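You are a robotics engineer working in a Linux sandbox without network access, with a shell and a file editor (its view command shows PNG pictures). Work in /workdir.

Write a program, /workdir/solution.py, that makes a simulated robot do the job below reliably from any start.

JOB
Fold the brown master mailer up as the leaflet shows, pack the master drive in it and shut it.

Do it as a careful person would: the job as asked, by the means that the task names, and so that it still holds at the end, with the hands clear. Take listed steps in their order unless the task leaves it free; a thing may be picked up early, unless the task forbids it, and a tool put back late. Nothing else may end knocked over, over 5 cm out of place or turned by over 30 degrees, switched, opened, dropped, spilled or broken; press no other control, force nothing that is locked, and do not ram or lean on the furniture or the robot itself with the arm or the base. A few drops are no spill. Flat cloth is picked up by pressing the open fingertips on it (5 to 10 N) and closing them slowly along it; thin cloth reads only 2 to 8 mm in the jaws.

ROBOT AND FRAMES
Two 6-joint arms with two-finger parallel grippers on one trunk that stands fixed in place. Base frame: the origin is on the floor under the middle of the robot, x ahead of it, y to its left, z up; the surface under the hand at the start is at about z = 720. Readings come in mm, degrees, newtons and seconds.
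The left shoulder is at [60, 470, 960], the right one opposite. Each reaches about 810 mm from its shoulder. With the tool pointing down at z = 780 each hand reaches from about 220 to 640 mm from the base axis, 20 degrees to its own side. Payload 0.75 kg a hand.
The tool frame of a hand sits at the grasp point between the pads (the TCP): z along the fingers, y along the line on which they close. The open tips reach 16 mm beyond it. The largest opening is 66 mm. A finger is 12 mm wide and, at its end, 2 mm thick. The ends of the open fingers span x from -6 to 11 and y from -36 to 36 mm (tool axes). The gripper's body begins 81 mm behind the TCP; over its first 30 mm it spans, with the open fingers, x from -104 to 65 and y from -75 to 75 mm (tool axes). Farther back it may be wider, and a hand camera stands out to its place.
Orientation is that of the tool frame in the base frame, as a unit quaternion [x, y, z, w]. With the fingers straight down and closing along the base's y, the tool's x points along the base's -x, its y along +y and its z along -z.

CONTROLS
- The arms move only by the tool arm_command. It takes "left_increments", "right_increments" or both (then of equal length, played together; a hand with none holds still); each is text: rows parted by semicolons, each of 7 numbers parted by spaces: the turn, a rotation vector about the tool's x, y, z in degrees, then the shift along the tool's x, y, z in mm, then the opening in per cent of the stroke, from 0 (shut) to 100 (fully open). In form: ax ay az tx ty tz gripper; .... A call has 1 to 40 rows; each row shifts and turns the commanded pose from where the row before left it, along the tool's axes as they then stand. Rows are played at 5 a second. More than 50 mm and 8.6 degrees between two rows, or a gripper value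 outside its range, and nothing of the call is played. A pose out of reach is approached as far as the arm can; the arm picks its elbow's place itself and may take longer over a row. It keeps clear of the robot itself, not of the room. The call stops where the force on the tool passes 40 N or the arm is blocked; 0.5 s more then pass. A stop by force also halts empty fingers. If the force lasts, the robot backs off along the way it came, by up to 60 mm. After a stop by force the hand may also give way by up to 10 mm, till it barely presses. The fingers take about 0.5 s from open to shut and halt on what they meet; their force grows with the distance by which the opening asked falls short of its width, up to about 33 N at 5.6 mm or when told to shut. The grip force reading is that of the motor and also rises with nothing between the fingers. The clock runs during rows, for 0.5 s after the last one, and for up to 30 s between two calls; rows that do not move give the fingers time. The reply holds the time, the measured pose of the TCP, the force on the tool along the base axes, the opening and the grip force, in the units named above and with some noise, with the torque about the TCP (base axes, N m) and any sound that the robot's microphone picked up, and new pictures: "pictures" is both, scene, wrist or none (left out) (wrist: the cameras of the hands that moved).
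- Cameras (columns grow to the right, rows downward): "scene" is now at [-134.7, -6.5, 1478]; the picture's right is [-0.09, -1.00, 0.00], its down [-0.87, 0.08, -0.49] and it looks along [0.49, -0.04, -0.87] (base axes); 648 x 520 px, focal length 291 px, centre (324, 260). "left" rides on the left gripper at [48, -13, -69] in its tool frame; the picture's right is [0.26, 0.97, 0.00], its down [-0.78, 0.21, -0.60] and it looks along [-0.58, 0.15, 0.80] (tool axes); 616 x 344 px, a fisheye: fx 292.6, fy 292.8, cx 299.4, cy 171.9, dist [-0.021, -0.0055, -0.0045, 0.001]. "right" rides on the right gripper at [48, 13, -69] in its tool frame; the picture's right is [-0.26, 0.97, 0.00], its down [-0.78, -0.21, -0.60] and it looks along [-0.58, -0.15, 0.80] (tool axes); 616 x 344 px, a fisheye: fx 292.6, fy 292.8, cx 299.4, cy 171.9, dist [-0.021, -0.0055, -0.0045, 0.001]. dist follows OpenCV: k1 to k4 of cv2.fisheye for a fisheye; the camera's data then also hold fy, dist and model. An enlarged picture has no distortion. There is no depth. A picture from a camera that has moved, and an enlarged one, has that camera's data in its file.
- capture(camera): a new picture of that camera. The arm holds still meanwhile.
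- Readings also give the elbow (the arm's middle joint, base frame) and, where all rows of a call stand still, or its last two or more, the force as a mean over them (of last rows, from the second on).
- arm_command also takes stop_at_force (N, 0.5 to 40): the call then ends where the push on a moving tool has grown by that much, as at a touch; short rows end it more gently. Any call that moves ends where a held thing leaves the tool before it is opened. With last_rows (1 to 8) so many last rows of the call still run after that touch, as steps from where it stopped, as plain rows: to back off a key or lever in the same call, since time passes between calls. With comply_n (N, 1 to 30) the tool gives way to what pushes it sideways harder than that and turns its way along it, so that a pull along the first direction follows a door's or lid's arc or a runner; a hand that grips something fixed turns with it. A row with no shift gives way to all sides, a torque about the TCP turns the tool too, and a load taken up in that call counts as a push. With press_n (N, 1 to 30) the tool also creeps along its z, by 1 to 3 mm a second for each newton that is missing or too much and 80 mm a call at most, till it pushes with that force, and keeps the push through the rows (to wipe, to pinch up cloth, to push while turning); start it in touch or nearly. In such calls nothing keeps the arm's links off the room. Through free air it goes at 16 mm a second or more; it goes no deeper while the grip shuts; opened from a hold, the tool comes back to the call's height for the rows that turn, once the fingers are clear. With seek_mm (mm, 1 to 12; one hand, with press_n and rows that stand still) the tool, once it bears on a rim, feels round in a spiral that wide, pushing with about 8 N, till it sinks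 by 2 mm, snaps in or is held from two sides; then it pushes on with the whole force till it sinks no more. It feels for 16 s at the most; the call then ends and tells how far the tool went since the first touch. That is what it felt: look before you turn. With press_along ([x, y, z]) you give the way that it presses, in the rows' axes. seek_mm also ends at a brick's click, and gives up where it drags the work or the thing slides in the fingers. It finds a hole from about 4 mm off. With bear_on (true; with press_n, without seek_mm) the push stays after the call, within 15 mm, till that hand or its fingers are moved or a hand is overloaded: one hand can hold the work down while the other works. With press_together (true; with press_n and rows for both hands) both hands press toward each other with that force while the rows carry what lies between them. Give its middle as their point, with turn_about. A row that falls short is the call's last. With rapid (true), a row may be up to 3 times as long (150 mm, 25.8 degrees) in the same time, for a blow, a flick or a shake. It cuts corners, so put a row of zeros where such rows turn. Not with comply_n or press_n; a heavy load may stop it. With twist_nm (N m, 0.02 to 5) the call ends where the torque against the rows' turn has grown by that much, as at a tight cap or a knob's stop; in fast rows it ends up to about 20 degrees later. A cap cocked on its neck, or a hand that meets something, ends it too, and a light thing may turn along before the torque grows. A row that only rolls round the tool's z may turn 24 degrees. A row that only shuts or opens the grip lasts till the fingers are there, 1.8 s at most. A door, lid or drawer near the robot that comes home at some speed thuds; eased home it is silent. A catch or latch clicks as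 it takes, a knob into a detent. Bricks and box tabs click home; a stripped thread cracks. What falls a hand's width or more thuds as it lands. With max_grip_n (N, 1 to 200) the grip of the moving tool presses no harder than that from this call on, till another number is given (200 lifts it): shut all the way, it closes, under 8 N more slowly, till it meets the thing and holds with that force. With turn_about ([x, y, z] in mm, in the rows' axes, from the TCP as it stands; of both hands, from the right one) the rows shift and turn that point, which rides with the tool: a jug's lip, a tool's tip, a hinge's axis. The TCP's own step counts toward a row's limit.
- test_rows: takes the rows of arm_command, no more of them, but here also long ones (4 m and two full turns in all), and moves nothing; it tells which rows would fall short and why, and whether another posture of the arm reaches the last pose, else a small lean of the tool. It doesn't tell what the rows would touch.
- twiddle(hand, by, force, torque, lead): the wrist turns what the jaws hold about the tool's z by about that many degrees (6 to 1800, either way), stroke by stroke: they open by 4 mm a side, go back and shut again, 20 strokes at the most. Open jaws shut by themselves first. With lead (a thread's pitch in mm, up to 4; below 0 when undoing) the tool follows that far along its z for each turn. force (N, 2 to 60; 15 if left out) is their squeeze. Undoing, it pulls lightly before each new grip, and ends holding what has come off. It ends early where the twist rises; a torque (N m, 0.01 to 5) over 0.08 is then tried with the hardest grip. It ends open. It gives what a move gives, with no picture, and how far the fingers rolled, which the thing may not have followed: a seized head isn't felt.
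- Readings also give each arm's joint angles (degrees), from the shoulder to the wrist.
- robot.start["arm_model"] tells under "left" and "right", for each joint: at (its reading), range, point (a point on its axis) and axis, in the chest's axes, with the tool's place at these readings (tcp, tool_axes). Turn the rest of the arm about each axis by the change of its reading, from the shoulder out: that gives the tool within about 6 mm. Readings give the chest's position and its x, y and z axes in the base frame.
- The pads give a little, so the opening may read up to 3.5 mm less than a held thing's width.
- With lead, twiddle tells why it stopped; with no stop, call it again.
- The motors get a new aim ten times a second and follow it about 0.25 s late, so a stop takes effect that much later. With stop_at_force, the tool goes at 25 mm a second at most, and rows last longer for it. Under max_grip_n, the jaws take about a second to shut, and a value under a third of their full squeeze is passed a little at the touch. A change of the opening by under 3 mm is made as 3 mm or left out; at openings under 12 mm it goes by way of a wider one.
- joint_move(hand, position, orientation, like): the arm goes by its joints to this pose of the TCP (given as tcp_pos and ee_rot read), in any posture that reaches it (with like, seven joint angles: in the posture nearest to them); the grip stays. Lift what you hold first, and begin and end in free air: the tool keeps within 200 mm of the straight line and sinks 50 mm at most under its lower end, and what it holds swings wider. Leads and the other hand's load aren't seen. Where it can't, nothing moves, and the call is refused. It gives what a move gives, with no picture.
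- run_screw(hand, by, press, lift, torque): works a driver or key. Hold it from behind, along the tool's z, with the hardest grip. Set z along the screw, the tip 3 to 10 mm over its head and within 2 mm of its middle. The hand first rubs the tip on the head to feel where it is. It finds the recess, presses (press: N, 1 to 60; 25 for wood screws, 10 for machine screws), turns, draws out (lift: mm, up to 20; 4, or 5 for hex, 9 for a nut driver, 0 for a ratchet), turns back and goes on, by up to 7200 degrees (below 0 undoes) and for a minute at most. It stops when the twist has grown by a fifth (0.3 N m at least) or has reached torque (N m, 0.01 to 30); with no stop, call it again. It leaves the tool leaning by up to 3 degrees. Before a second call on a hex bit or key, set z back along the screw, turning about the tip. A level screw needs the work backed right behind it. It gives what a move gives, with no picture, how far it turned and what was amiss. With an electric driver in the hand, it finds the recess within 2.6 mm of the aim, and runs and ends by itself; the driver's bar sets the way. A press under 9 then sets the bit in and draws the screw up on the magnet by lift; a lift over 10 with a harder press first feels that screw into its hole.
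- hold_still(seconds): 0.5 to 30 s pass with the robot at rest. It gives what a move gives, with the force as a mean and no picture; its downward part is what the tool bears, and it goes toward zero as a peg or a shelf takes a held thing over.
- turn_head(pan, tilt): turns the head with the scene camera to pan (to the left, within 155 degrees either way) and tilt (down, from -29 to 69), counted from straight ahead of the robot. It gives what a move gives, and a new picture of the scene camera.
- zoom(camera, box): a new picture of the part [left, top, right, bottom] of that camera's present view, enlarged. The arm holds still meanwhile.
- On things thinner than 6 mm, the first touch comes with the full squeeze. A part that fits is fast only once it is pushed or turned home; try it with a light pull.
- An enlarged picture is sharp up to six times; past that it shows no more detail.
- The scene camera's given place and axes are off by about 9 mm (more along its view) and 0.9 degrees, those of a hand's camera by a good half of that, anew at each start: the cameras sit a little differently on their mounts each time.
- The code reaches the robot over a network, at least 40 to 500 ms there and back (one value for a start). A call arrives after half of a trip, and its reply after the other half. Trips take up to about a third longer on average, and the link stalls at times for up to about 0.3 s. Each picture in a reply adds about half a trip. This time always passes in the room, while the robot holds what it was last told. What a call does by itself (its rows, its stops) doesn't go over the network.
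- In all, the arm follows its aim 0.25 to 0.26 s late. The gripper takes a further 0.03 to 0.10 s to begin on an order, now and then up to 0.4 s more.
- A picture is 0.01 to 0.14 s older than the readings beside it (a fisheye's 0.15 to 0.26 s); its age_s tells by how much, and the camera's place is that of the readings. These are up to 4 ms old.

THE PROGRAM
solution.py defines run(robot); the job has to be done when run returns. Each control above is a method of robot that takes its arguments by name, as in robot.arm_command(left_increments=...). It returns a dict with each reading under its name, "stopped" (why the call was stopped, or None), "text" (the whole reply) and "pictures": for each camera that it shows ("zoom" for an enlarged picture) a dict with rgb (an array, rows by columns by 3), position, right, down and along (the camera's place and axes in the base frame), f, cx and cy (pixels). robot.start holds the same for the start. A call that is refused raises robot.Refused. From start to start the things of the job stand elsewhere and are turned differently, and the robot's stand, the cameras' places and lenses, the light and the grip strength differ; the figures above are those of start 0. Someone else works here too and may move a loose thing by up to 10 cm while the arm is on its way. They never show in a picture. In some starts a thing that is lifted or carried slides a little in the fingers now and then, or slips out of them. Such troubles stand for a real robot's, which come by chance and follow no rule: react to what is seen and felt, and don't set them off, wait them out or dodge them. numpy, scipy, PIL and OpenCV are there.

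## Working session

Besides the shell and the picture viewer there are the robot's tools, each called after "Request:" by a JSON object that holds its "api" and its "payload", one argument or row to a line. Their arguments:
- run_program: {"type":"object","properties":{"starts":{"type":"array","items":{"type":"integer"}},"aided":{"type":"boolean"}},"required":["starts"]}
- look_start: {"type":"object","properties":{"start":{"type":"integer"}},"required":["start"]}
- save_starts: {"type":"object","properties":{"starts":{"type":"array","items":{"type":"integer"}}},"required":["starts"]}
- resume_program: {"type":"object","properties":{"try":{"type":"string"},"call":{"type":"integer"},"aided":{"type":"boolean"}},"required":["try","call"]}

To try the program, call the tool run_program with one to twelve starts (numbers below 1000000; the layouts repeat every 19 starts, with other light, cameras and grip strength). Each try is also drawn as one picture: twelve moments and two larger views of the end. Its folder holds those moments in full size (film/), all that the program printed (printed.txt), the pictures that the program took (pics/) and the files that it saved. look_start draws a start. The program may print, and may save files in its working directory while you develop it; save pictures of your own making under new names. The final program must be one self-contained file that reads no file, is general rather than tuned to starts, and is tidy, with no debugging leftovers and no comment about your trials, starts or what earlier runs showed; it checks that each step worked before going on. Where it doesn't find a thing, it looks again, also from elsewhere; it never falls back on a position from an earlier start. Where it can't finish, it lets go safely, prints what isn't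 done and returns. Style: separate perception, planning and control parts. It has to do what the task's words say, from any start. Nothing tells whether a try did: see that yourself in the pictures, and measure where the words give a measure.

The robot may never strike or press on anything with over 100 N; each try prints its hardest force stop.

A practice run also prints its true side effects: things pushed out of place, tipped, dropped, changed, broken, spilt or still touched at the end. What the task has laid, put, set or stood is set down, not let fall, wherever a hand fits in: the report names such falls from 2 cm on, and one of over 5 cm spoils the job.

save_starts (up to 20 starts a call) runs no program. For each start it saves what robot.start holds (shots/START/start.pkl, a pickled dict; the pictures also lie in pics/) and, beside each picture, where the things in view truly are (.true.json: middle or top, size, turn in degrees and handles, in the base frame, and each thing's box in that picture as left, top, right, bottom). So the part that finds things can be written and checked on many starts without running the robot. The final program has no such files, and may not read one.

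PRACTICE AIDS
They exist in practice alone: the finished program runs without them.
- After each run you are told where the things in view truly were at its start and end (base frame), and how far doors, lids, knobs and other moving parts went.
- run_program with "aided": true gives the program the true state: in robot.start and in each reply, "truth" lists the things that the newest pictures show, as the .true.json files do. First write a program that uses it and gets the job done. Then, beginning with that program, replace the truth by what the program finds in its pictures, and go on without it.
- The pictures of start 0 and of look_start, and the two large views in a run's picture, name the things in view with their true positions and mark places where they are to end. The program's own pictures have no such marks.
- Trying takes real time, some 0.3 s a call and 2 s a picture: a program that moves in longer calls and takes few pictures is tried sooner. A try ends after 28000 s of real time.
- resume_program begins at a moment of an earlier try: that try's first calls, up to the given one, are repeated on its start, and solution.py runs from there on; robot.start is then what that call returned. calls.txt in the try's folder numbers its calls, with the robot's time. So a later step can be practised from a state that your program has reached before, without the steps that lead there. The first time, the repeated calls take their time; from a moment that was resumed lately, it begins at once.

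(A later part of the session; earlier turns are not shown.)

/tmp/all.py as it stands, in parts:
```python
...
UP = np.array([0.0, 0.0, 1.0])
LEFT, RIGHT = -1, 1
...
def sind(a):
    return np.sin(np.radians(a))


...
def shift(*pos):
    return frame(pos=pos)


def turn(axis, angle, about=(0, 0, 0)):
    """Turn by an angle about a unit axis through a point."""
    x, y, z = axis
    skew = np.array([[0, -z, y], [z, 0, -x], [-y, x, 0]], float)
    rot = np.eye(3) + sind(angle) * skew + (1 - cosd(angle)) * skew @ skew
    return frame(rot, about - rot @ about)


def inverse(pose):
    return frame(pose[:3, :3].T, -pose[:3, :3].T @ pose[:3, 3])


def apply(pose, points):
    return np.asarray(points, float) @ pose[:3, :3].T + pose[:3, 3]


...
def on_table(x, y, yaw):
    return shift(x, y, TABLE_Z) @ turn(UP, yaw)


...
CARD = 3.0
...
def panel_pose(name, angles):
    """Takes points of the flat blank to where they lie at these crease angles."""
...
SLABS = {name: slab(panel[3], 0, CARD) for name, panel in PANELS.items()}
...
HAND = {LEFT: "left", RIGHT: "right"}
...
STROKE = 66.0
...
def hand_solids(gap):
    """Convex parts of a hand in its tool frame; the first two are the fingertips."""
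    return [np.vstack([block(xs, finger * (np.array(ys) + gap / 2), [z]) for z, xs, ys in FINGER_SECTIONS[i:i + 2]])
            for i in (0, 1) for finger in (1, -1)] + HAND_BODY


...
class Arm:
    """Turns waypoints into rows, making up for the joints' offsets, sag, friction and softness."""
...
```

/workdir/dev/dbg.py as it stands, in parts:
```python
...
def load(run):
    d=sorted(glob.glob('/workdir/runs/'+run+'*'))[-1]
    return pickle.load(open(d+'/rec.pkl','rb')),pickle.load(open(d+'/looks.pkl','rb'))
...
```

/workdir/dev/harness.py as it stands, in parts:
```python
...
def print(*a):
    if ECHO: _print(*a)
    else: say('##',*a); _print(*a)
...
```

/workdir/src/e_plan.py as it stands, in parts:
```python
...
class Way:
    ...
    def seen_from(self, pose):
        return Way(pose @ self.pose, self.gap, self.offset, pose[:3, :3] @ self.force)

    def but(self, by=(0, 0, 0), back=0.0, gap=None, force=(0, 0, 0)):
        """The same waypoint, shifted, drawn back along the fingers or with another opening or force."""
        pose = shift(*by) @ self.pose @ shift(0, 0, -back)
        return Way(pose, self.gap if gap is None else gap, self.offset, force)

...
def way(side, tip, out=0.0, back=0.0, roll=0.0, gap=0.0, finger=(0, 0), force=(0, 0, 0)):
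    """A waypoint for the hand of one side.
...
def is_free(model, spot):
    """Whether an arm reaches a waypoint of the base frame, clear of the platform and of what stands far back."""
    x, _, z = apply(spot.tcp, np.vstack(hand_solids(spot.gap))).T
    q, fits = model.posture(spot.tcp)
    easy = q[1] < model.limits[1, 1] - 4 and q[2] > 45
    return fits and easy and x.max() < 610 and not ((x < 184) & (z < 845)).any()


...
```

Request:
{"api": "run_program", "payload": {
  "starts": [162,167],
  "aided": true
}}

```text
start 162: the program ran to its end; ended at 820 s after 340 calls; force stops 0; side effects: none; picture: runs/055_start162/film.png
truly, at the start (base frame, mm): brown master mailer middle [304.0, 232.0, 721.0], turned -86.0 degrees; master drive middle [319.0, -111.0, 730.0], turned -27.0 degrees; brown master mailer inside top [308.0, 232.0, 723.0], turned -86.0 degrees; brown master mailer right inner wall middle [317.0, 58.0, 721.0], turned to 0.0 degrees (shut 90.0, open 0.0); brown master mailer right wall top middle [315.0, 87.0, 721.0], turned to 0.0 degrees (shut 90.0, open 0.0); brown master mailer left inner wall middle [292.0, 406.0, 721.0], turned to 0.0 degrees (shut 90.0, open 0.0); brown master mailer right outer wall middle [313.0, 117.0, 721.0], turned to -0.0 degrees (shut 90.0, open 0.0); brown master mailer left wall top middle [294.0, 376.0, 721.0], turned to 0.0 degrees (shut 90.0, open 0.0); brown master mailer right front ear middle [231.0, 117.0, 721.0], turned to -0.0 degrees (shut 90.0, open 0.0); brown master mailer left back ear middle [378.0, 347.0, 721.0], turned to 0.0 degrees (shut 90.0, open 0.0); brown master mailer left outer wall middle [296.0, 347.0, 721.0], turned to -0.0 degrees (shut 90.0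, open 0.0); brown master mailer right back ear middle [394.0, 128.0, 721.0], turned to 0.0 degrees (shut 90.0, open 0.0); brown master mailer left lid wing middle [463.0, 339.0, 721.0], turned to 0.0 degrees (shut 90.0, open 0.0); brown master mailer left front ear middle [215.0, 335.0, 721.0], turned to -0.0 degrees (shut 90.0, open 0.0); microphone grille middle [270.0, -245.0, 753.0], turned -90.0 degrees; brown master mailer front wall middle [222.0, 226.0, 721.0], turned to 0.0 degrees (shut 90.0, open 0.0)
truly, at the end (base frame, mm): brown master mailer middle [362.0, 47.0, 721.0], turned -88.0 degrees; brown master mailer inside top [366.0, 47.0, 723.0], turned -88.0 degrees; microphone grille middle [270.0, -245.0, 753.0], turned -90.0 degrees; microphone capsule middle [360.0, -245.0, 745.0], turned -90.0 degrees; microphone sleeve middle [450.0, -245.0, 768.0], turned -90.0 degrees; valve microphone chassis middle [380.0, -385.0, 796.0], turned -90.0 degrees; brown master mailer left wall top middle [359.0, 132.0, 775.0], turned to 79.0 degrees (shut 90.0, open 0.0); brown master mailer left outer wall middle [359.0, 135.0, 748.0], turned to 89.6 degrees (shut 90.0, open 0.0); brown master mailer left front ear middle [327.0, 131.0, 747.0], turned to 89.5 degrees (shut 90.0, open 0.0); brown master mailer left inner wall middle [359.0, 128.0, 750.0], turned to 100.1 degrees (shut 90.0, open 0.0); brown master mailer left lid wing middle [360.0, 121.0, 753.0], turned to 98.7 degrees (shut 90.0, open 0.0); brown master mailer right wall top middle [365.0, -38.0, 775.0], turned to 80.4 degrees (shut 90.0, open 0.0); brown master mailer left back ear middle [390.0, 133.0, 746.0], turned to 89.5 degrees (shut 90.0, open 0.0); brown master mailer right front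 ear middle [333.0, -39.0, 747.0], turned to 89.5 degrees (shut 90.0, open 0.0); brown master mailer right outer wall middle [366.0, -42.0, 748.0], turned to 89.5 degrees (shut 90.0, open 0.0); brown master mailer right inner wall middle [365.0, -35.0, 750.0], turned to 98.7 degrees (shut 90.0, open 0.0)
truly, parts that move: brown master mailer right inner wall turns from 90 (shut) to 0 (open) degrees: 0 at the start, -5.9 to 100.3 on the way, 98.7 at the end; brown master mailer right wall top turns from 90 (shut) to 0 (open) degrees: 0 at the start, -8.1 to 97.9 on the way, 80.4 at the end; brown master mailer left inner wall turns from 90 (shut) to 0 (open) degrees: 0 at the start, 0 to 110 on the way, 100.1 at the end; brown master mailer right outer wall turns from 90 (shut) to 0 (open) degrees: -0 at the start, -0.1 to 90.5 on the way, 89.5 at the end; brown master mailer left wall top turns from 90 (shut) to 0 (open) degrees: 0 at the start, 0 to 98.5 on the way, 79 at the end; brown master mailer right front ear turns from 90 (shut) to 0 (open) degrees: -0 at the start, -22.7 to 172 on the way, 89.5 at the end; brown master mailer left back ear turns from 90 (shut) to 0 (open) degrees: 0 at the start, -35.2 to 159.6 on the way, 89.5 at the end; brown master mailer left outer wall turns from 90 (shut) to 0 (open) degrees: -0 at the start, -4.2 to 90.5 on the way, 89.6 at the end
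folding the left ears in: the back ear does not stay in
The mailer is folded, packed and shut.

start 167: the program ran to its end; ended at 710 s after 301 calls; force stops 0; side effects: none; picture: runs/055_start167/film.png
truly, at the start (base frame, mm): brown master mailer middle [290.0, 245.0, 721.0], turned -53.0 degrees; master drive middle [440.0, 25.0, 730.0], turned 52.0 degrees; brown master mailer inside top [293.0, 247.0, 723.0], turned -53.0 degrees; brown master mailer right front ear middle [290.0, 108.0, 721.0], turned to -0.0 degrees (shut 90.0, open 0.0); brown master mailer right inner wall middle [394.0, 105.0, 721.0], turned to 0.0 degrees (shut 90.0, open 0.0); brown master mailer right wall top middle [377.0, 128.0, 721.0], turned to 0.0 degrees (shut 90.0, open 0.0); brown master mailer right outer wall middle [359.0, 152.0, 721.0], turned to -0.0 degrees (shut 90.0, open 0.0); brown master mailer front wall middle [224.0, 195.0, 721.0], turned to 0.0 degrees (shut 90.0, open 0.0); brown master mailer left back ear middle [290.0, 381.0, 721.0], turned to 0.0 degrees (shut 90.0, open 0.0); brown master mailer back wall middle [357.0, 294.0, 721.0], turned to -0.0 degrees (shut 90.0, open 0.0); brown master mailer left lid wing middle [366.0, 421.0, 721.0], turned to 0.0 degrees (shut 90.0, open 0.0); brown master mailer left outer wall middle [222.0, 337.0, 721.0], turned to -0.0 degrees (shut 90.0, open 0.0); brown master mailer lid middle [422.0, 343.0, 721.0], turned to -0.0 degrees (shut 90.0, open 0.0); brown master mailer right back ear middle [421.0, 206.0, 721.0], turned to 0.0 degrees (shut 90.0, open 0.0); brown master mailer left wall top middle [204.0, 361.0, 721.0], turned to 0.0 degrees (shut 90.0, open 0.0); microphone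 grille middle [220.0, -245.0, 753.0], turned -90.0 degrees
truly, at the end (base frame, mm): brown master mailer middle [358.0, 50.0, 721.0], turned -86.0 degrees; master drive middle [360.0, 47.0, 733.0], turned 93.0 degrees; brown master mailer inside top [362.0, 50.0, 723.0], turned -86.0 degrees; microphone sleeve middle [400.0, -245.0, 768.0], turned -90.0 degrees; microphone grille middle [220.0, -245.0, 753.0], turned -90.0 degrees; microphone capsule middle [310.0, -245.0, 745.0], turned -90.0 degrees; valve microphone chassis middle [330.0, -385.0, 796.0], turned -90.0 degrees; brown master mailer left wall top middle [352.0, 135.0, 775.0], turned to 79.0 degrees (shut 90.0, open 0.0); brown master mailer left outer wall middle [352.0, 138.0, 748.0], turned to 89.6 degrees (shut 90.0, open 0.0); brown master mailer left front ear middle [320.0, 132.0, 747.0], turned to 89.5 degrees (shut 90.0, open 0.0); brown master mailer right wall top middle [365.0, -35.0, 775.0], turned to 80.6 degrees (shut 90.0, open 0.0); brown master mailer left inner wall middle [352.0, 131.0, 750.0], turned to 100.1 degrees (shut 90.0, open 0.0); brown master mailer left lid wing middle [353.0, 124.0, 753.0], turned to 98.3 degrees (shut 90.0, open 0.0); brown master mailer left back ear middle [383.0, 137.0, 746.0], turned to 89.5 degrees (shut 90.0, open 0.0); brown master mailer right front ear middle [333.0, -38.0, 747.0], turned to 89.5 degrees (shut 90.0, open 0.0); brown master mailer right outer wall middle [365.0, -39.0, 748.0], turned to 89.5 degrees (shut 90.0, open 0.0)
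truly, parts that move: brown master mailer right front ear turns from 90 (shut) to 0 (open) degrees: -0 at the start, -16.4 to 172 on the way, 89.5 at the end; brown master mailer right inner wall turns from 90 (shut) to 0 (open) degrees: 0 at the start, -6 to 100.2 on the way, 98.6 at the end; brown master mailer right wall top turns from 90 (shut) to 0 (open) degrees: 0 at the start, -8.4 to 98.9 on the way, 80.6 at the end; brown master mailer right outer wall turns from 90 (shut) to 0 (open) degrees: -0 at the start, -0 to 90.6 on the way, 89.5 at the end; brown master mailer front wall turns from 90 (shut) to 0 (open) degrees: 0 at the start, -0.1 to 143.9 on the way, 89.1 at the end; brown master mailer left back ear turns from 90 (shut) to 0 (open) degrees: 0 at the start, -35.1 to 164.2 on the way, 89.5 at the end; brown master mailer back wall turns from 90 (shut) to 0 (open) degrees: -0 at the start, -0.1 to 92.4 on the way, 91.4 at the end; brown master mailer left lid wing turns from 90 (shut) to 0 (open) degrees: 0 at the start, -35 to 172 on the way, 98.3 at the end
The mailer is folded, packed and shut.
```

```bash
cd /workdir; for s in 162 167; do echo "== $s"; n=$(grep -n 'fixture done' runs/055_start$s/out.txt | cut -d: -f1); tail -n +$n runs/055_start$s/out.txt | head -60 | cut -c1-130; done; n=$(grep -n 'does not stay in' runs/055_start162/out.txt | cut -d: -f1); sed -n "$((n-18)),$((n+24))p" runs/055_start162/out.txt | cut -c1-170
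```

```text
== 162
## fixture done
274 668 withdraw |l -269 -53 242 e 1 2 2 F 0 -1 2 o64 |r 310 -57 239 e 0 -1 -1 F 1 -2 1 o66 
   see 275 sh 0.91 d(2.5 -3.1 0.2) 
   drive None ([572.0, -93.0, 730.0], -82.0, 0)
   drive 570.8 -95.3 -81 ([572.0, -93.0, 730.0], -82.0, 0)
279 670 withdraw |l -269 -53 243 e 1 2 3 F 0 -1 2 o64 |r 310 -57 239 e 0 -1 -1 F 1 -2 1 o66 
280 674 steady |l -141 -45 126 e 1 -1 1 F -1 0 -1 o40 |r 193 -34 129 e 0 -2 -1 F 0 1 -2 o0 
   see 281 sh 0.86 d(2.6 -3.0 0.4) 
282 679 steady (366 52 -90) |l -79 -8 36 e 1 2 -1 F 1 2 -8 o8 
   see 283 sh 0.92 d(2.5 -3.3 0.2) 
284 682 slide (364 137 -90) |l -79 -8 36 e 1 2 -1 F -3 -1 3 o8 
285 683 slide (363 138 -90) |l -80 -8 36 e -1 1 -1 F -1 -1 -1 o8 
286 686 let_go (362 138 -90) |l -140 -43 124 e -1 1 -1 F -4 -2 2 o36 
287 691 withdraw |l -182 -50 241 e 0 2 1 F -1 0 2 o64 |r 398 -50 242 e 0 2 2 F 0 0 1 o66 
   see 288 sh 0.89 d(3.0 -3.5 0.3) 
   drive 570.8 -95.3 -81 ([572.0, -93.0, 730.0], -82.0, 0)
291 698 drive_within_reach |r 233 198 110 e 0 1 -1 F -4 5 0 o0 
   drive 570.8 -95.3 -81 ([572.0, -93.0, 730.0], -82.0, 0)
293 700 hold |r 233 196 35 e 0 -2 -4 F -1 0 -1 o0 
294 702 hold |r 232 198 17 e -1 0 -4 F -3 4 -10 o0 
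295 705 drag_along |r 239 137 18 e 5 5 1 F 2 -7 -7 o0 
296 708 drag_along |r 235 131 19 e 1 -1 -3 F 4 -4 2 o0 
297 709 drag_along |r 232 133 87 e -1 1 0 F 1 -1 2 o0 
298 714 withdraw |r 397 -54 239 e -1 -2 -1 F 1 -3 0 o66 
   see 299 sh 0.89 d(3.1 -3.6 0.3) 
   drive 510.3 -100.8 -83 ([512.0, -99.0, 730.0], -83.0, 0)
302 722 carry_drive |r 238 148 116 e -1 0 -0 F -3 3 -1 o66 
303 723 carry_drive |r 238 146 49 e -1 -2 -2 F 0 -1 -1 o66 
   drive 510.3 -100.9 -83 ([512.0, -99.0, 730.0], -83.0, 0)
305 725 grip_drive |r 239 148 6 e 0 0 -0 F -2 3 -1 o66 
306 726 grip_drive |r 237 150 6 e -2 2 0 F -2 4 -2 o49 
307 729 carry |r 162 -9 19 e 1 -2 -4 F 2 -3 2 o49 
   see 308 sh 0.84 d(2.9 -3.6 0.3) 
309 734 carry (365 138 -90 t5) lid=-50 |r 3 -6 27 e 0 -1 1 F -4 3 -1 o49 
310 736 set_down (365 139 -90) lid=-43 |r 1 -5 12 e -3 1 3 F -7 4 -10 o49 
311 739 set_down (363 133 -90) rw=84 |r -2 0 115 e 0 3 1 F 2 -1 2 o50 
312 744 withdraw (363 134 -90) |r 393 -52 239 e -1 -1 -1 F 1 -2 0 o66 
   see 313 sh 0.87 d(3.6 -3.3 0.2) 
   drive 358.4 130.0 90 ([362.0, 134.0, 733.0], 89.0, 0)
315 746 withdraw |l -185 -49 247 e 1 4 7 F 0 0 1 o64 |r 394 -53 238 e 0 -2 -2 F 1 -2 -0 o66 
316 750 steady (363 133 -90) |l -141 -44 126 e 1 1 1 F 0 1 -2 o40 |r 191 -34 130 e -3 -1 -0 F -2 2 -1 o0 
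   see 317 sh 0.86 d(3.6 -3.5 0.2) 
318 755 steady (364 134 -90) |l -80 -7 36 e 1 2 -1 F -1 -2 -5 o8 
   see 319 sh 0.88 d(4.2 -3.9 0.3) 
320 758 slide (365 51 -90) |l -79 -7 36 e -2 2 -1 F 3 1 -4 o8 
321 759 slide |l -79 -8 36 e -1 2 -1 F 3 0 -8 o8 
322 763 let_go |l -138 -44 123 e 0 3 -1 F -2 -1 2 o36 
323 767 withdraw |l -268 -53 240 e 1 2 -0 F 0 0 2 o66 |r 312 -55 238 e 1 0 -2 F 1 -2 -1 o66 
   see 324 sh 0.82 d(3.0 -3.3 0.3) 
325 772 shut |r 135 97 177 e 0 0 1 F -2 4 -1 o0 
   see 326 sh 0.82 d(2.8 -3.0 0.2) 
327 775 shut |r 3 134 166 e -2 -3 1 F -3 5 -0 o0 
328 783 shut (363 51 -90) B=91 lid=46 rw=87 tuck=92 |r 3 -53 105 e -1 -2 3 F 4 -3 -2 o57 
329 787 shut |l -166 70 90 e 1 0 -0 F 1 3 -1 o0 
   see 330 sh 0.94 d(2.6 -3.2 0.4) lid 46/46 tuck 95/92
331 790 shut |l 4 76 9 e 3 -1 -1 F 3 3 -2 o0 
332 793 shut |l 5 67 4 e 3 2 1 F 3 4 -20 o0 
333 797 shut (371 47 -88) lid=72 tuck=114 |r 1 -53 56 e 4 5 -3 F 1 2 -4 o44 
334 801 shut (362 47 -88) lid=91 rw=89 tuck=88 |r 3 -7 55 e 5 4 -4 F -6 2 -13 o65 
335 806 hold 
== 167
## fixture done
246 587 withdraw |l -267 -40 244 e 1 1 4 F -1 -1 2 o64 |r 314 -59 238 e 3 -1 -2 F 1 -2 1 o66 
   see 247 sh 0.94 d(5.3 1.1 -1.2) lid -46/-40
   drive None ([508.0, -22.0, 730.0], -79.0, 0)
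   drive 505.7 -27.4 -79 ([508.0, -22.0, 730.0], -79.0, 0)
251 588 withdraw |l -267 -40 244 e 1 1 4 F -1 -1 1 o64 |r 314 -59 238 e 3 -1 -2 F 1 -2 1 o66 
252 592 steady |l -139 -37 127 e 1 0 2 F -1 0 -0 o40 |r 196 -35 125 e 2 -3 -5 F -1 1 -1 o0 
   see 253 sh 0.91 d(5.1 1.2 -1.3) lid -46/-40
254 597 steady (359 53 -89) |l -78 -2 36 e 2 1 -1 F 2 1 -6 o8 
   see 255 sh 0.94 d(4.7 1.3 -1.1) lid -46/-40
256 600 slide (357 138 -89) |l -78 -1 37 e 3 0 -0 F -3 -2 2 o8 
257 600 slide (356 139 -89) |l -78 -1 37 e 2 -1 -0 F -2 -1 0 o8 
258 604 let_go (357 139 -89) |l -140 -35 126 e 0 1 1 F -3 -1 2 o36 
259 608 withdraw |l -181 -42 243 e 1 1 3 F -1 -1 2 o64 |r 395 -53 241 e -3 4 1 F 0 -2 1 o66 
   see 260 sh 0.93 d(4.8 3.0 -1.2) lid -44/-40
   drive 506.7 -27.6 -81 ([508.0, -22.0, 730.0], -79.0, 0)
263 616 carry_drive |r 170 145 114 e 0 -1 -2 F -4 5 -1 o66 
264 617 carry_drive |r 169 144 48 e -1 -2 -3 F -1 1 -1 o66 
   drive 507.0 -28.2 -80 ([508.0, -22.0, 730.0], -79.0, 0)
266 619 grip_drive |r 166 146 8 e -4 1 2 F -1 1 -0 o66 
267 620 grip_drive |r 166 147 8 e -4 1 2 F -3 6 -4 o49 
268 623 carry |r 162 -7 19 e -1 -2 -4 F 4 -3 3 o49 
   see 269 sh 0.92 d(5.1 2.8 -1.0) lid -43/-40
270 627 carry (362 139 -88 t8) lid=-48 |r 3 -1 25 e -1 0 -1 F -6 4 -3 o49 
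271 629 set_down (361 140 -88) lid=-41 |r 1 1 13 e -4 1 4 F -2 2 -8 o49 
272 632 set_down (360 133 -88) F=89 rw=86 |r 0 4 112 e 1 3 -2 F 1 0 3 o51 
273 638 withdraw (361 133 -88) |r 391 -64 239 e 0 -1 -1 F 2 -2 -0 o66 
   see 274 sh 0.90 d(5.1 2.6 -1.4) 
   drive 364.4 125.0 90 ([362.0, 131.0, 733.0], -89.0, 0)
276 639 withdraw |l -186 -42 247 e 2 3 7 F 0 0 1 o64 |r 391 -64 239 e 0 -1 -1 F 1 -2 1 o66 
277 643 steady (360 133 -88) |l -141 -34 127 e 0 1 2 F -1 0 -1 o40 |r 191 -32 127 e -4 -1 -3 F -2 2 -1 o0 
   see 278 sh 0.87 d(5.3 2.6 -1.3) 
279 648 steady (360 132 -89) |l -78 0 38 e 2 1 1 F 3 3 -10 o8 
   see 280 sh 0.97 d(5.9 2.8 -1.3) lid -44/-40
281 651 slide (358 52 -88) |l -78 -1 38 e 1 0 1 F 3 1 -1 o8 
282 652 slide (359 51 -88) |l -78 -1 37 e 1 1 0 F 0 -1 -5 o8 
283 655 let_go (358 51 -88) lt=79 |l -139 -35 126 e 2 1 1 F -2 -1 2 o36 
284 659 withdraw |l -269 -39 243 e 2 1 3 F -1 -1 2 o66 |r 307 -59 239 e -2 -2 -1 F 2 -3 1 o66 
   see 285 sh 0.86 d(5.5 1.3 -1.1) lid -45/-40
286 664 shut |r 139 98 173 e -2 0 -1 F -1 3 -0 o0 
   see 287 sh 0.87 d(5.3 1.3 -1.2) lid -45/-40
288 666 shut |r 9 137 163 e -3 -4 -1 F -4 6 -0 o0 
289 674 shut (358 52 -89) B=91 lid=56 rw=88 tuck=86 |r 5 -53 100 e -3 -5 -2 F 4 -2 -0 o58 
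290 678 shut |l -162 73 91 e 1 -1 1 F 0 3 -1 o0 
   see 291 sh 0.92 d(4.7 1.1 -0.9) lid 40/56 tuck 93/85
292 681 shut |l 8 81 11 e 1 0 1 F 2 3 -2 o0 
293 684 shut tuck=84 |l 7 70 2 e 1 1 -1 F 5 4 -20 o0 
294 688 shut (364 50 -85) lid=71 tuck=122 |r 2 -47 56 e 3 5 -3 F 1 3 -3 o44 
295 692 shut (358 50 -86) lid=91 tuck=88 |r 6 -2 55 e 4 5 -4 F -6 2 -12 o66 
296 696 hold 
297 698 shut |r 3 -4 61 e 1 3 -2 F 2 -1 2 o66 
298 702 shut |l -161 82 112 e 1 0 -1 F -2 -3 2 o0 |r 171 -21 146 e 0 -1 -2 F 3 -3 1 o66 
299 706 withdraw |l -273 -28 241 e 0 0 1 F -1 -2 2 o66 |r 305 -73 237 e 0 -2 -3 F 1 -3 -0 o66 
300 710 hold 
   see 301 sh 0.95 d(6.3 0.4 -1.1) lid 84/91 tuck 90/88 lw 92/98 rw 92/89
   even True [0.2, 0.07]
## The mailer is folded, packed and shut.
116 261 unhold |r 117 4 21 e 2 -1 -2 F 3 -3 3 o0 
117 263 front_wall |l -99 -77 130 e 2 2 1 F -1 -3 2 o64 
   see 118 sh 0.93 d(4.5 -3.9 0.4) F 96/86 lfe -11/-9 rfe -13/-9
   edge F 85.5 86.3
119 270 steady |l -185 -37 131 e 0 -2 1 F 0 1 -1 o0 |r 96 -70 113 e 1 0 1 F 1 -1 2 o41 
   see 120 sh 0.94 d(4.8 -3.8 0.5) 
121 274 steady (386 137 -92) F=90 |r 48 -60 29 e 2 -2 -5 F -1 1 -9 o2 
   see 122 sh 0.94 d(4.2 -3.9 0.4) 
   edge lfe -1.5 -9.0
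123 276 ears |l -109 -95 29 e -2 -1 -1 F 1 1 -2 o0 
124 282 ears (388 136 -94) lfe=156 |l -54 -42 31 e -8 7 1 F 5 -3 -4 o0 
125 285 ears (388 136 -93) lfe=83 lw=0 |l -158 -11 84 e -1 -2 -1 F 0 0 3 o0 
   see 126 sh 0.94 d(4.2 -3.6 0.3) B 81/80 lfe 85/83
   edge lfe 88.5 82.6
127 287 ears |l -109 93 29 e -1 -2 -1 F 0 2 -2 o0 
128 293 ears (393 128 -99 t1) F=92 lbe=32 lo=-4 lt=2 B=100 lid=-8 |l -90 49 35 e -33 23 5 F 10 -1 -4 o0 
129 296 ears (381 139 -91) F=90 lbe=11 lo=-1 lw=-5 B=87 |l -154 9 83 e -1 0 -2 F 0 1 3 o0 
   see 130 sh 0.95 d(4.4 -3.9 0.2) B 86/87 lid -4/-8 lbe 14/11
## folding the left ears in: the back ear does not stay in
131 298 draw_back |l -154 8 83 e -1 0 -2 F -1 0 3 o0 
132 299 draw_back |l -192 9 117 e -1 0 -1 F 0 -1 2 o0 
133 300 rise |l -192 8 149 e -1 0 -1 F -1 1 1 o0 
134 303 withdraw |l -179 -78 241 e -1 -2 1 F -1 -3 -0 o66 
135 305 draw_back (381 139 -92) F=87 |r 49 -58 29 e 2 -4 -5 F -3 2 -1 o26 
136 306 draw_back |r 70 -55 78 e 2 -1 -2 F 4 -3 3 o26 
137 309 rise |r 262 -49 149 e 1 0 -1 F 3 -2 2 o26 
138 313 withdraw |r 404 -61 239 e 3 -1 -1 F 2 -2 0 o64 
   see 139 sh 0.95 d(4.5 -3.5 0.3) 
140 318 steady |l -184 -34 131 e 1 1 1 F 0 0 -1 o0 |r 94 -71 113 e -1 -2 1 F -3 1 -1 o39 
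   see 141 sh 0.96 d(4.8 -3.9 0.6) lid -4/-8
142 323 steady (379 139 -92) F=90 |r 48 -60 30 e 2 -2 -4 F -4 2 -7 o2 
   see 143 sh 0.94 d(4.4 -4.1 0.4) lid -5/-8
   edge lfe 87.0 82.5
144 326 ears |l -109 93 30 e -1 -1 0 F 1 3 -2 o0 
145 331 ears lbe=160 B=72 |l -47 40 31 e -1 3 1 F 1 3 -2 o0 
146 334 ears (379 140 -92) lbe=83 |l -155 -6 84 e 0 -1 -1 F -2 0 3 o0 
   see 147 sh 0.95 d(4.8 -4.0 0.4) B 72/72 lbe 83/83
148 338 let_go F=87 |r 98 -69 111 e 2 -1 -1 F 5 -2 1 o36 
149 344 steady |l -85 -71 112 e 0 0 -0 F 0 -3 0 o41 |r 197 -35 129 e 2 -2 -1 F 2 -3 1 o0 
   see 150 sh 0.95 d(4.9 -3.8 0.2) 
151 348 steady (382 140 -91) F=89 |l -34 -63 34 e 0 0 0 F 1 0 -6 o2 
   see 152 sh 0.95 d(4.9 -3.7 0.3) 
   edge rfe -4.5 -8.9
```

```bash
cd /workdir; grep -E ' (carry|set_down) ' runs/054_start1{58,64,71}/out.txt runs/047*/out.txt runs/052*/out.txt | grep -E 'rw=| t[0-9]|lid=' | cut -c1-150; cat > /tmp/lean.py <<'E'
import sys; sys.path.insert(0,'/tmp')
from fw import *
import pickle
from scipy.spatial import cKDTree
st=pickle.load(open('shots/3/start.pkl','rb')); M=Arm(RIGHT,st).nominal
ang={'front':90,'back':90,'lid':-43,'tuck':67,**{(n,s):a for n,a in (('front ear',90),('back ear',90),('outer',90),('top',90),('inner',90),('wing',100)) for s in HAND}}
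def dense(c,n=3000):
    w=np.random.default_rng(0).dirichlet(np.ones(len(c))*0.12,n); return w@c
P={n:dense(apply(panel_pose(n,ang),SLABS[n])) for n in ('lid','tuck',('wing',1),('wing',-1))}
def clr(w,gap):
    out={}
    for n,p in P.items():
        q=apply(inverse(w.tcp),p); out[n]=min(float((q@H[:,:3].T+H[:,3]).max(1).min()) for H in (ConvexHull(s).equations for s in hand_solids(gap)))
    return out
for out,back in itertools.product((0,12,24,34),(0,10,-10)):
  for flip in (0,180):
    g=way(RIGHT,(0,0,6+21*abs(sind(back))),out,back,90,STROKE).seen_from(shift(0,1,CARD)@turn(UP,flip))
    ys=[y for y in range(44,150,10) if all(is_free(M,s.seen_from(on_table(360,y,-90))) for s in (g,g.but(by=80*UP)))]
    if not ys: continue
    sp=[g.but(by=(0,0,z)) for z in (0,25,50,80,105)]+[g.but(by=(u,-6,85)) for u in (0,40,80,120)]
    C=[clr(s,56) for s in sp]
    print(out,back,flip,'ymax',max(ys),{str(n):(round(min(c[n] for c in C)),int(np.argmin([c[n] for c in C]))) for n in P})
E
python3 /tmp/lean.py
```

```text
runs/054_start164/out.txt:253 645 carry (356 131 -91 t5) lid=-49 |r -3 2 27 e -1 0 1 F -5 3 -2 o50 
runs/054_start164/out.txt:254 648 set_down (355 129 -91) lid=-44 |r -6 3 11 e -2 0 2 F -5 3 -10 o50 
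runs/054_start164/out.txt:255 651 set_down (353 123 -90) rw=86 |r -10 7 115 e 0 2 1 F 0 0 2 o51 
runs/054_start171/out.txt:277 662 set_down (363 78 -89) lid=-42 |r -8 -1 116 e -1 1 2 F 2 0 2 o50 
runs/047_start110/out.txt:224 550 set_down (361 59 -88) lid=-42 |r 11 -1 112 e 1 2 -2 F 1 -1 2 o50 
runs/047_start87/out.txt:218 630 set_down (355 50 -88) rw=100 |r 3 6 114 e 3 3 0 F -1 1 2 o50 
0 10 180 ymax 44 {'lid': (15, 0), 'tuck': (47, 3), "('wing', 1)": (27, 6), "('wing', -1)": (30, 0)}
12 0 0 ymax 54 {'lid': (4, 0), 'tuck': (34, 1), "('wing', 1)": (12, 1), "('wing', -1)": (32, 0)}
12 -10 0 ymax 74 {'lid': (13, 0), 'tuck': (43, 4), "('wing', 1)": (12, 0), "('wing', -1)": (47, 0)}
24 0 0 ymax 104 {'lid': (3, 0), 'tuck': (34, 1), "('wing', 1)": (0, 0), "('wing', -1)": (38, 0)}
24 10 0 ymax 84 {'lid': (-8, 0), 'tuck': (13, 2), "('wing', 1)": (-1, 2), "('wing', -1)": (24, 0)}
24 -10 0 ymax 124 {'lid': (11, 0), 'tuck': (43, 4), "('wing', 1)": (1, 0), "('wing', -1)": (55, 0)}
34 0 0 ymax 134 {'lid': (-2, 0), 'tuck': (34, 1), "('wing', 1)": (-12, 1), "('wing', -1)": (49, 0)}
34 10 0 ymax 114 {'lid': (-11, 0), 'tuck': (14, 2), "('wing', 1)": (-11, 1), "('wing', -1)": (34, 0)}
34 -10 0 ymax 144 {'lid': (8, 0), 'tuck': (43, 4), "('wing', 1)": (-8, 0), "('wing', -1)": (57, 4)}
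```

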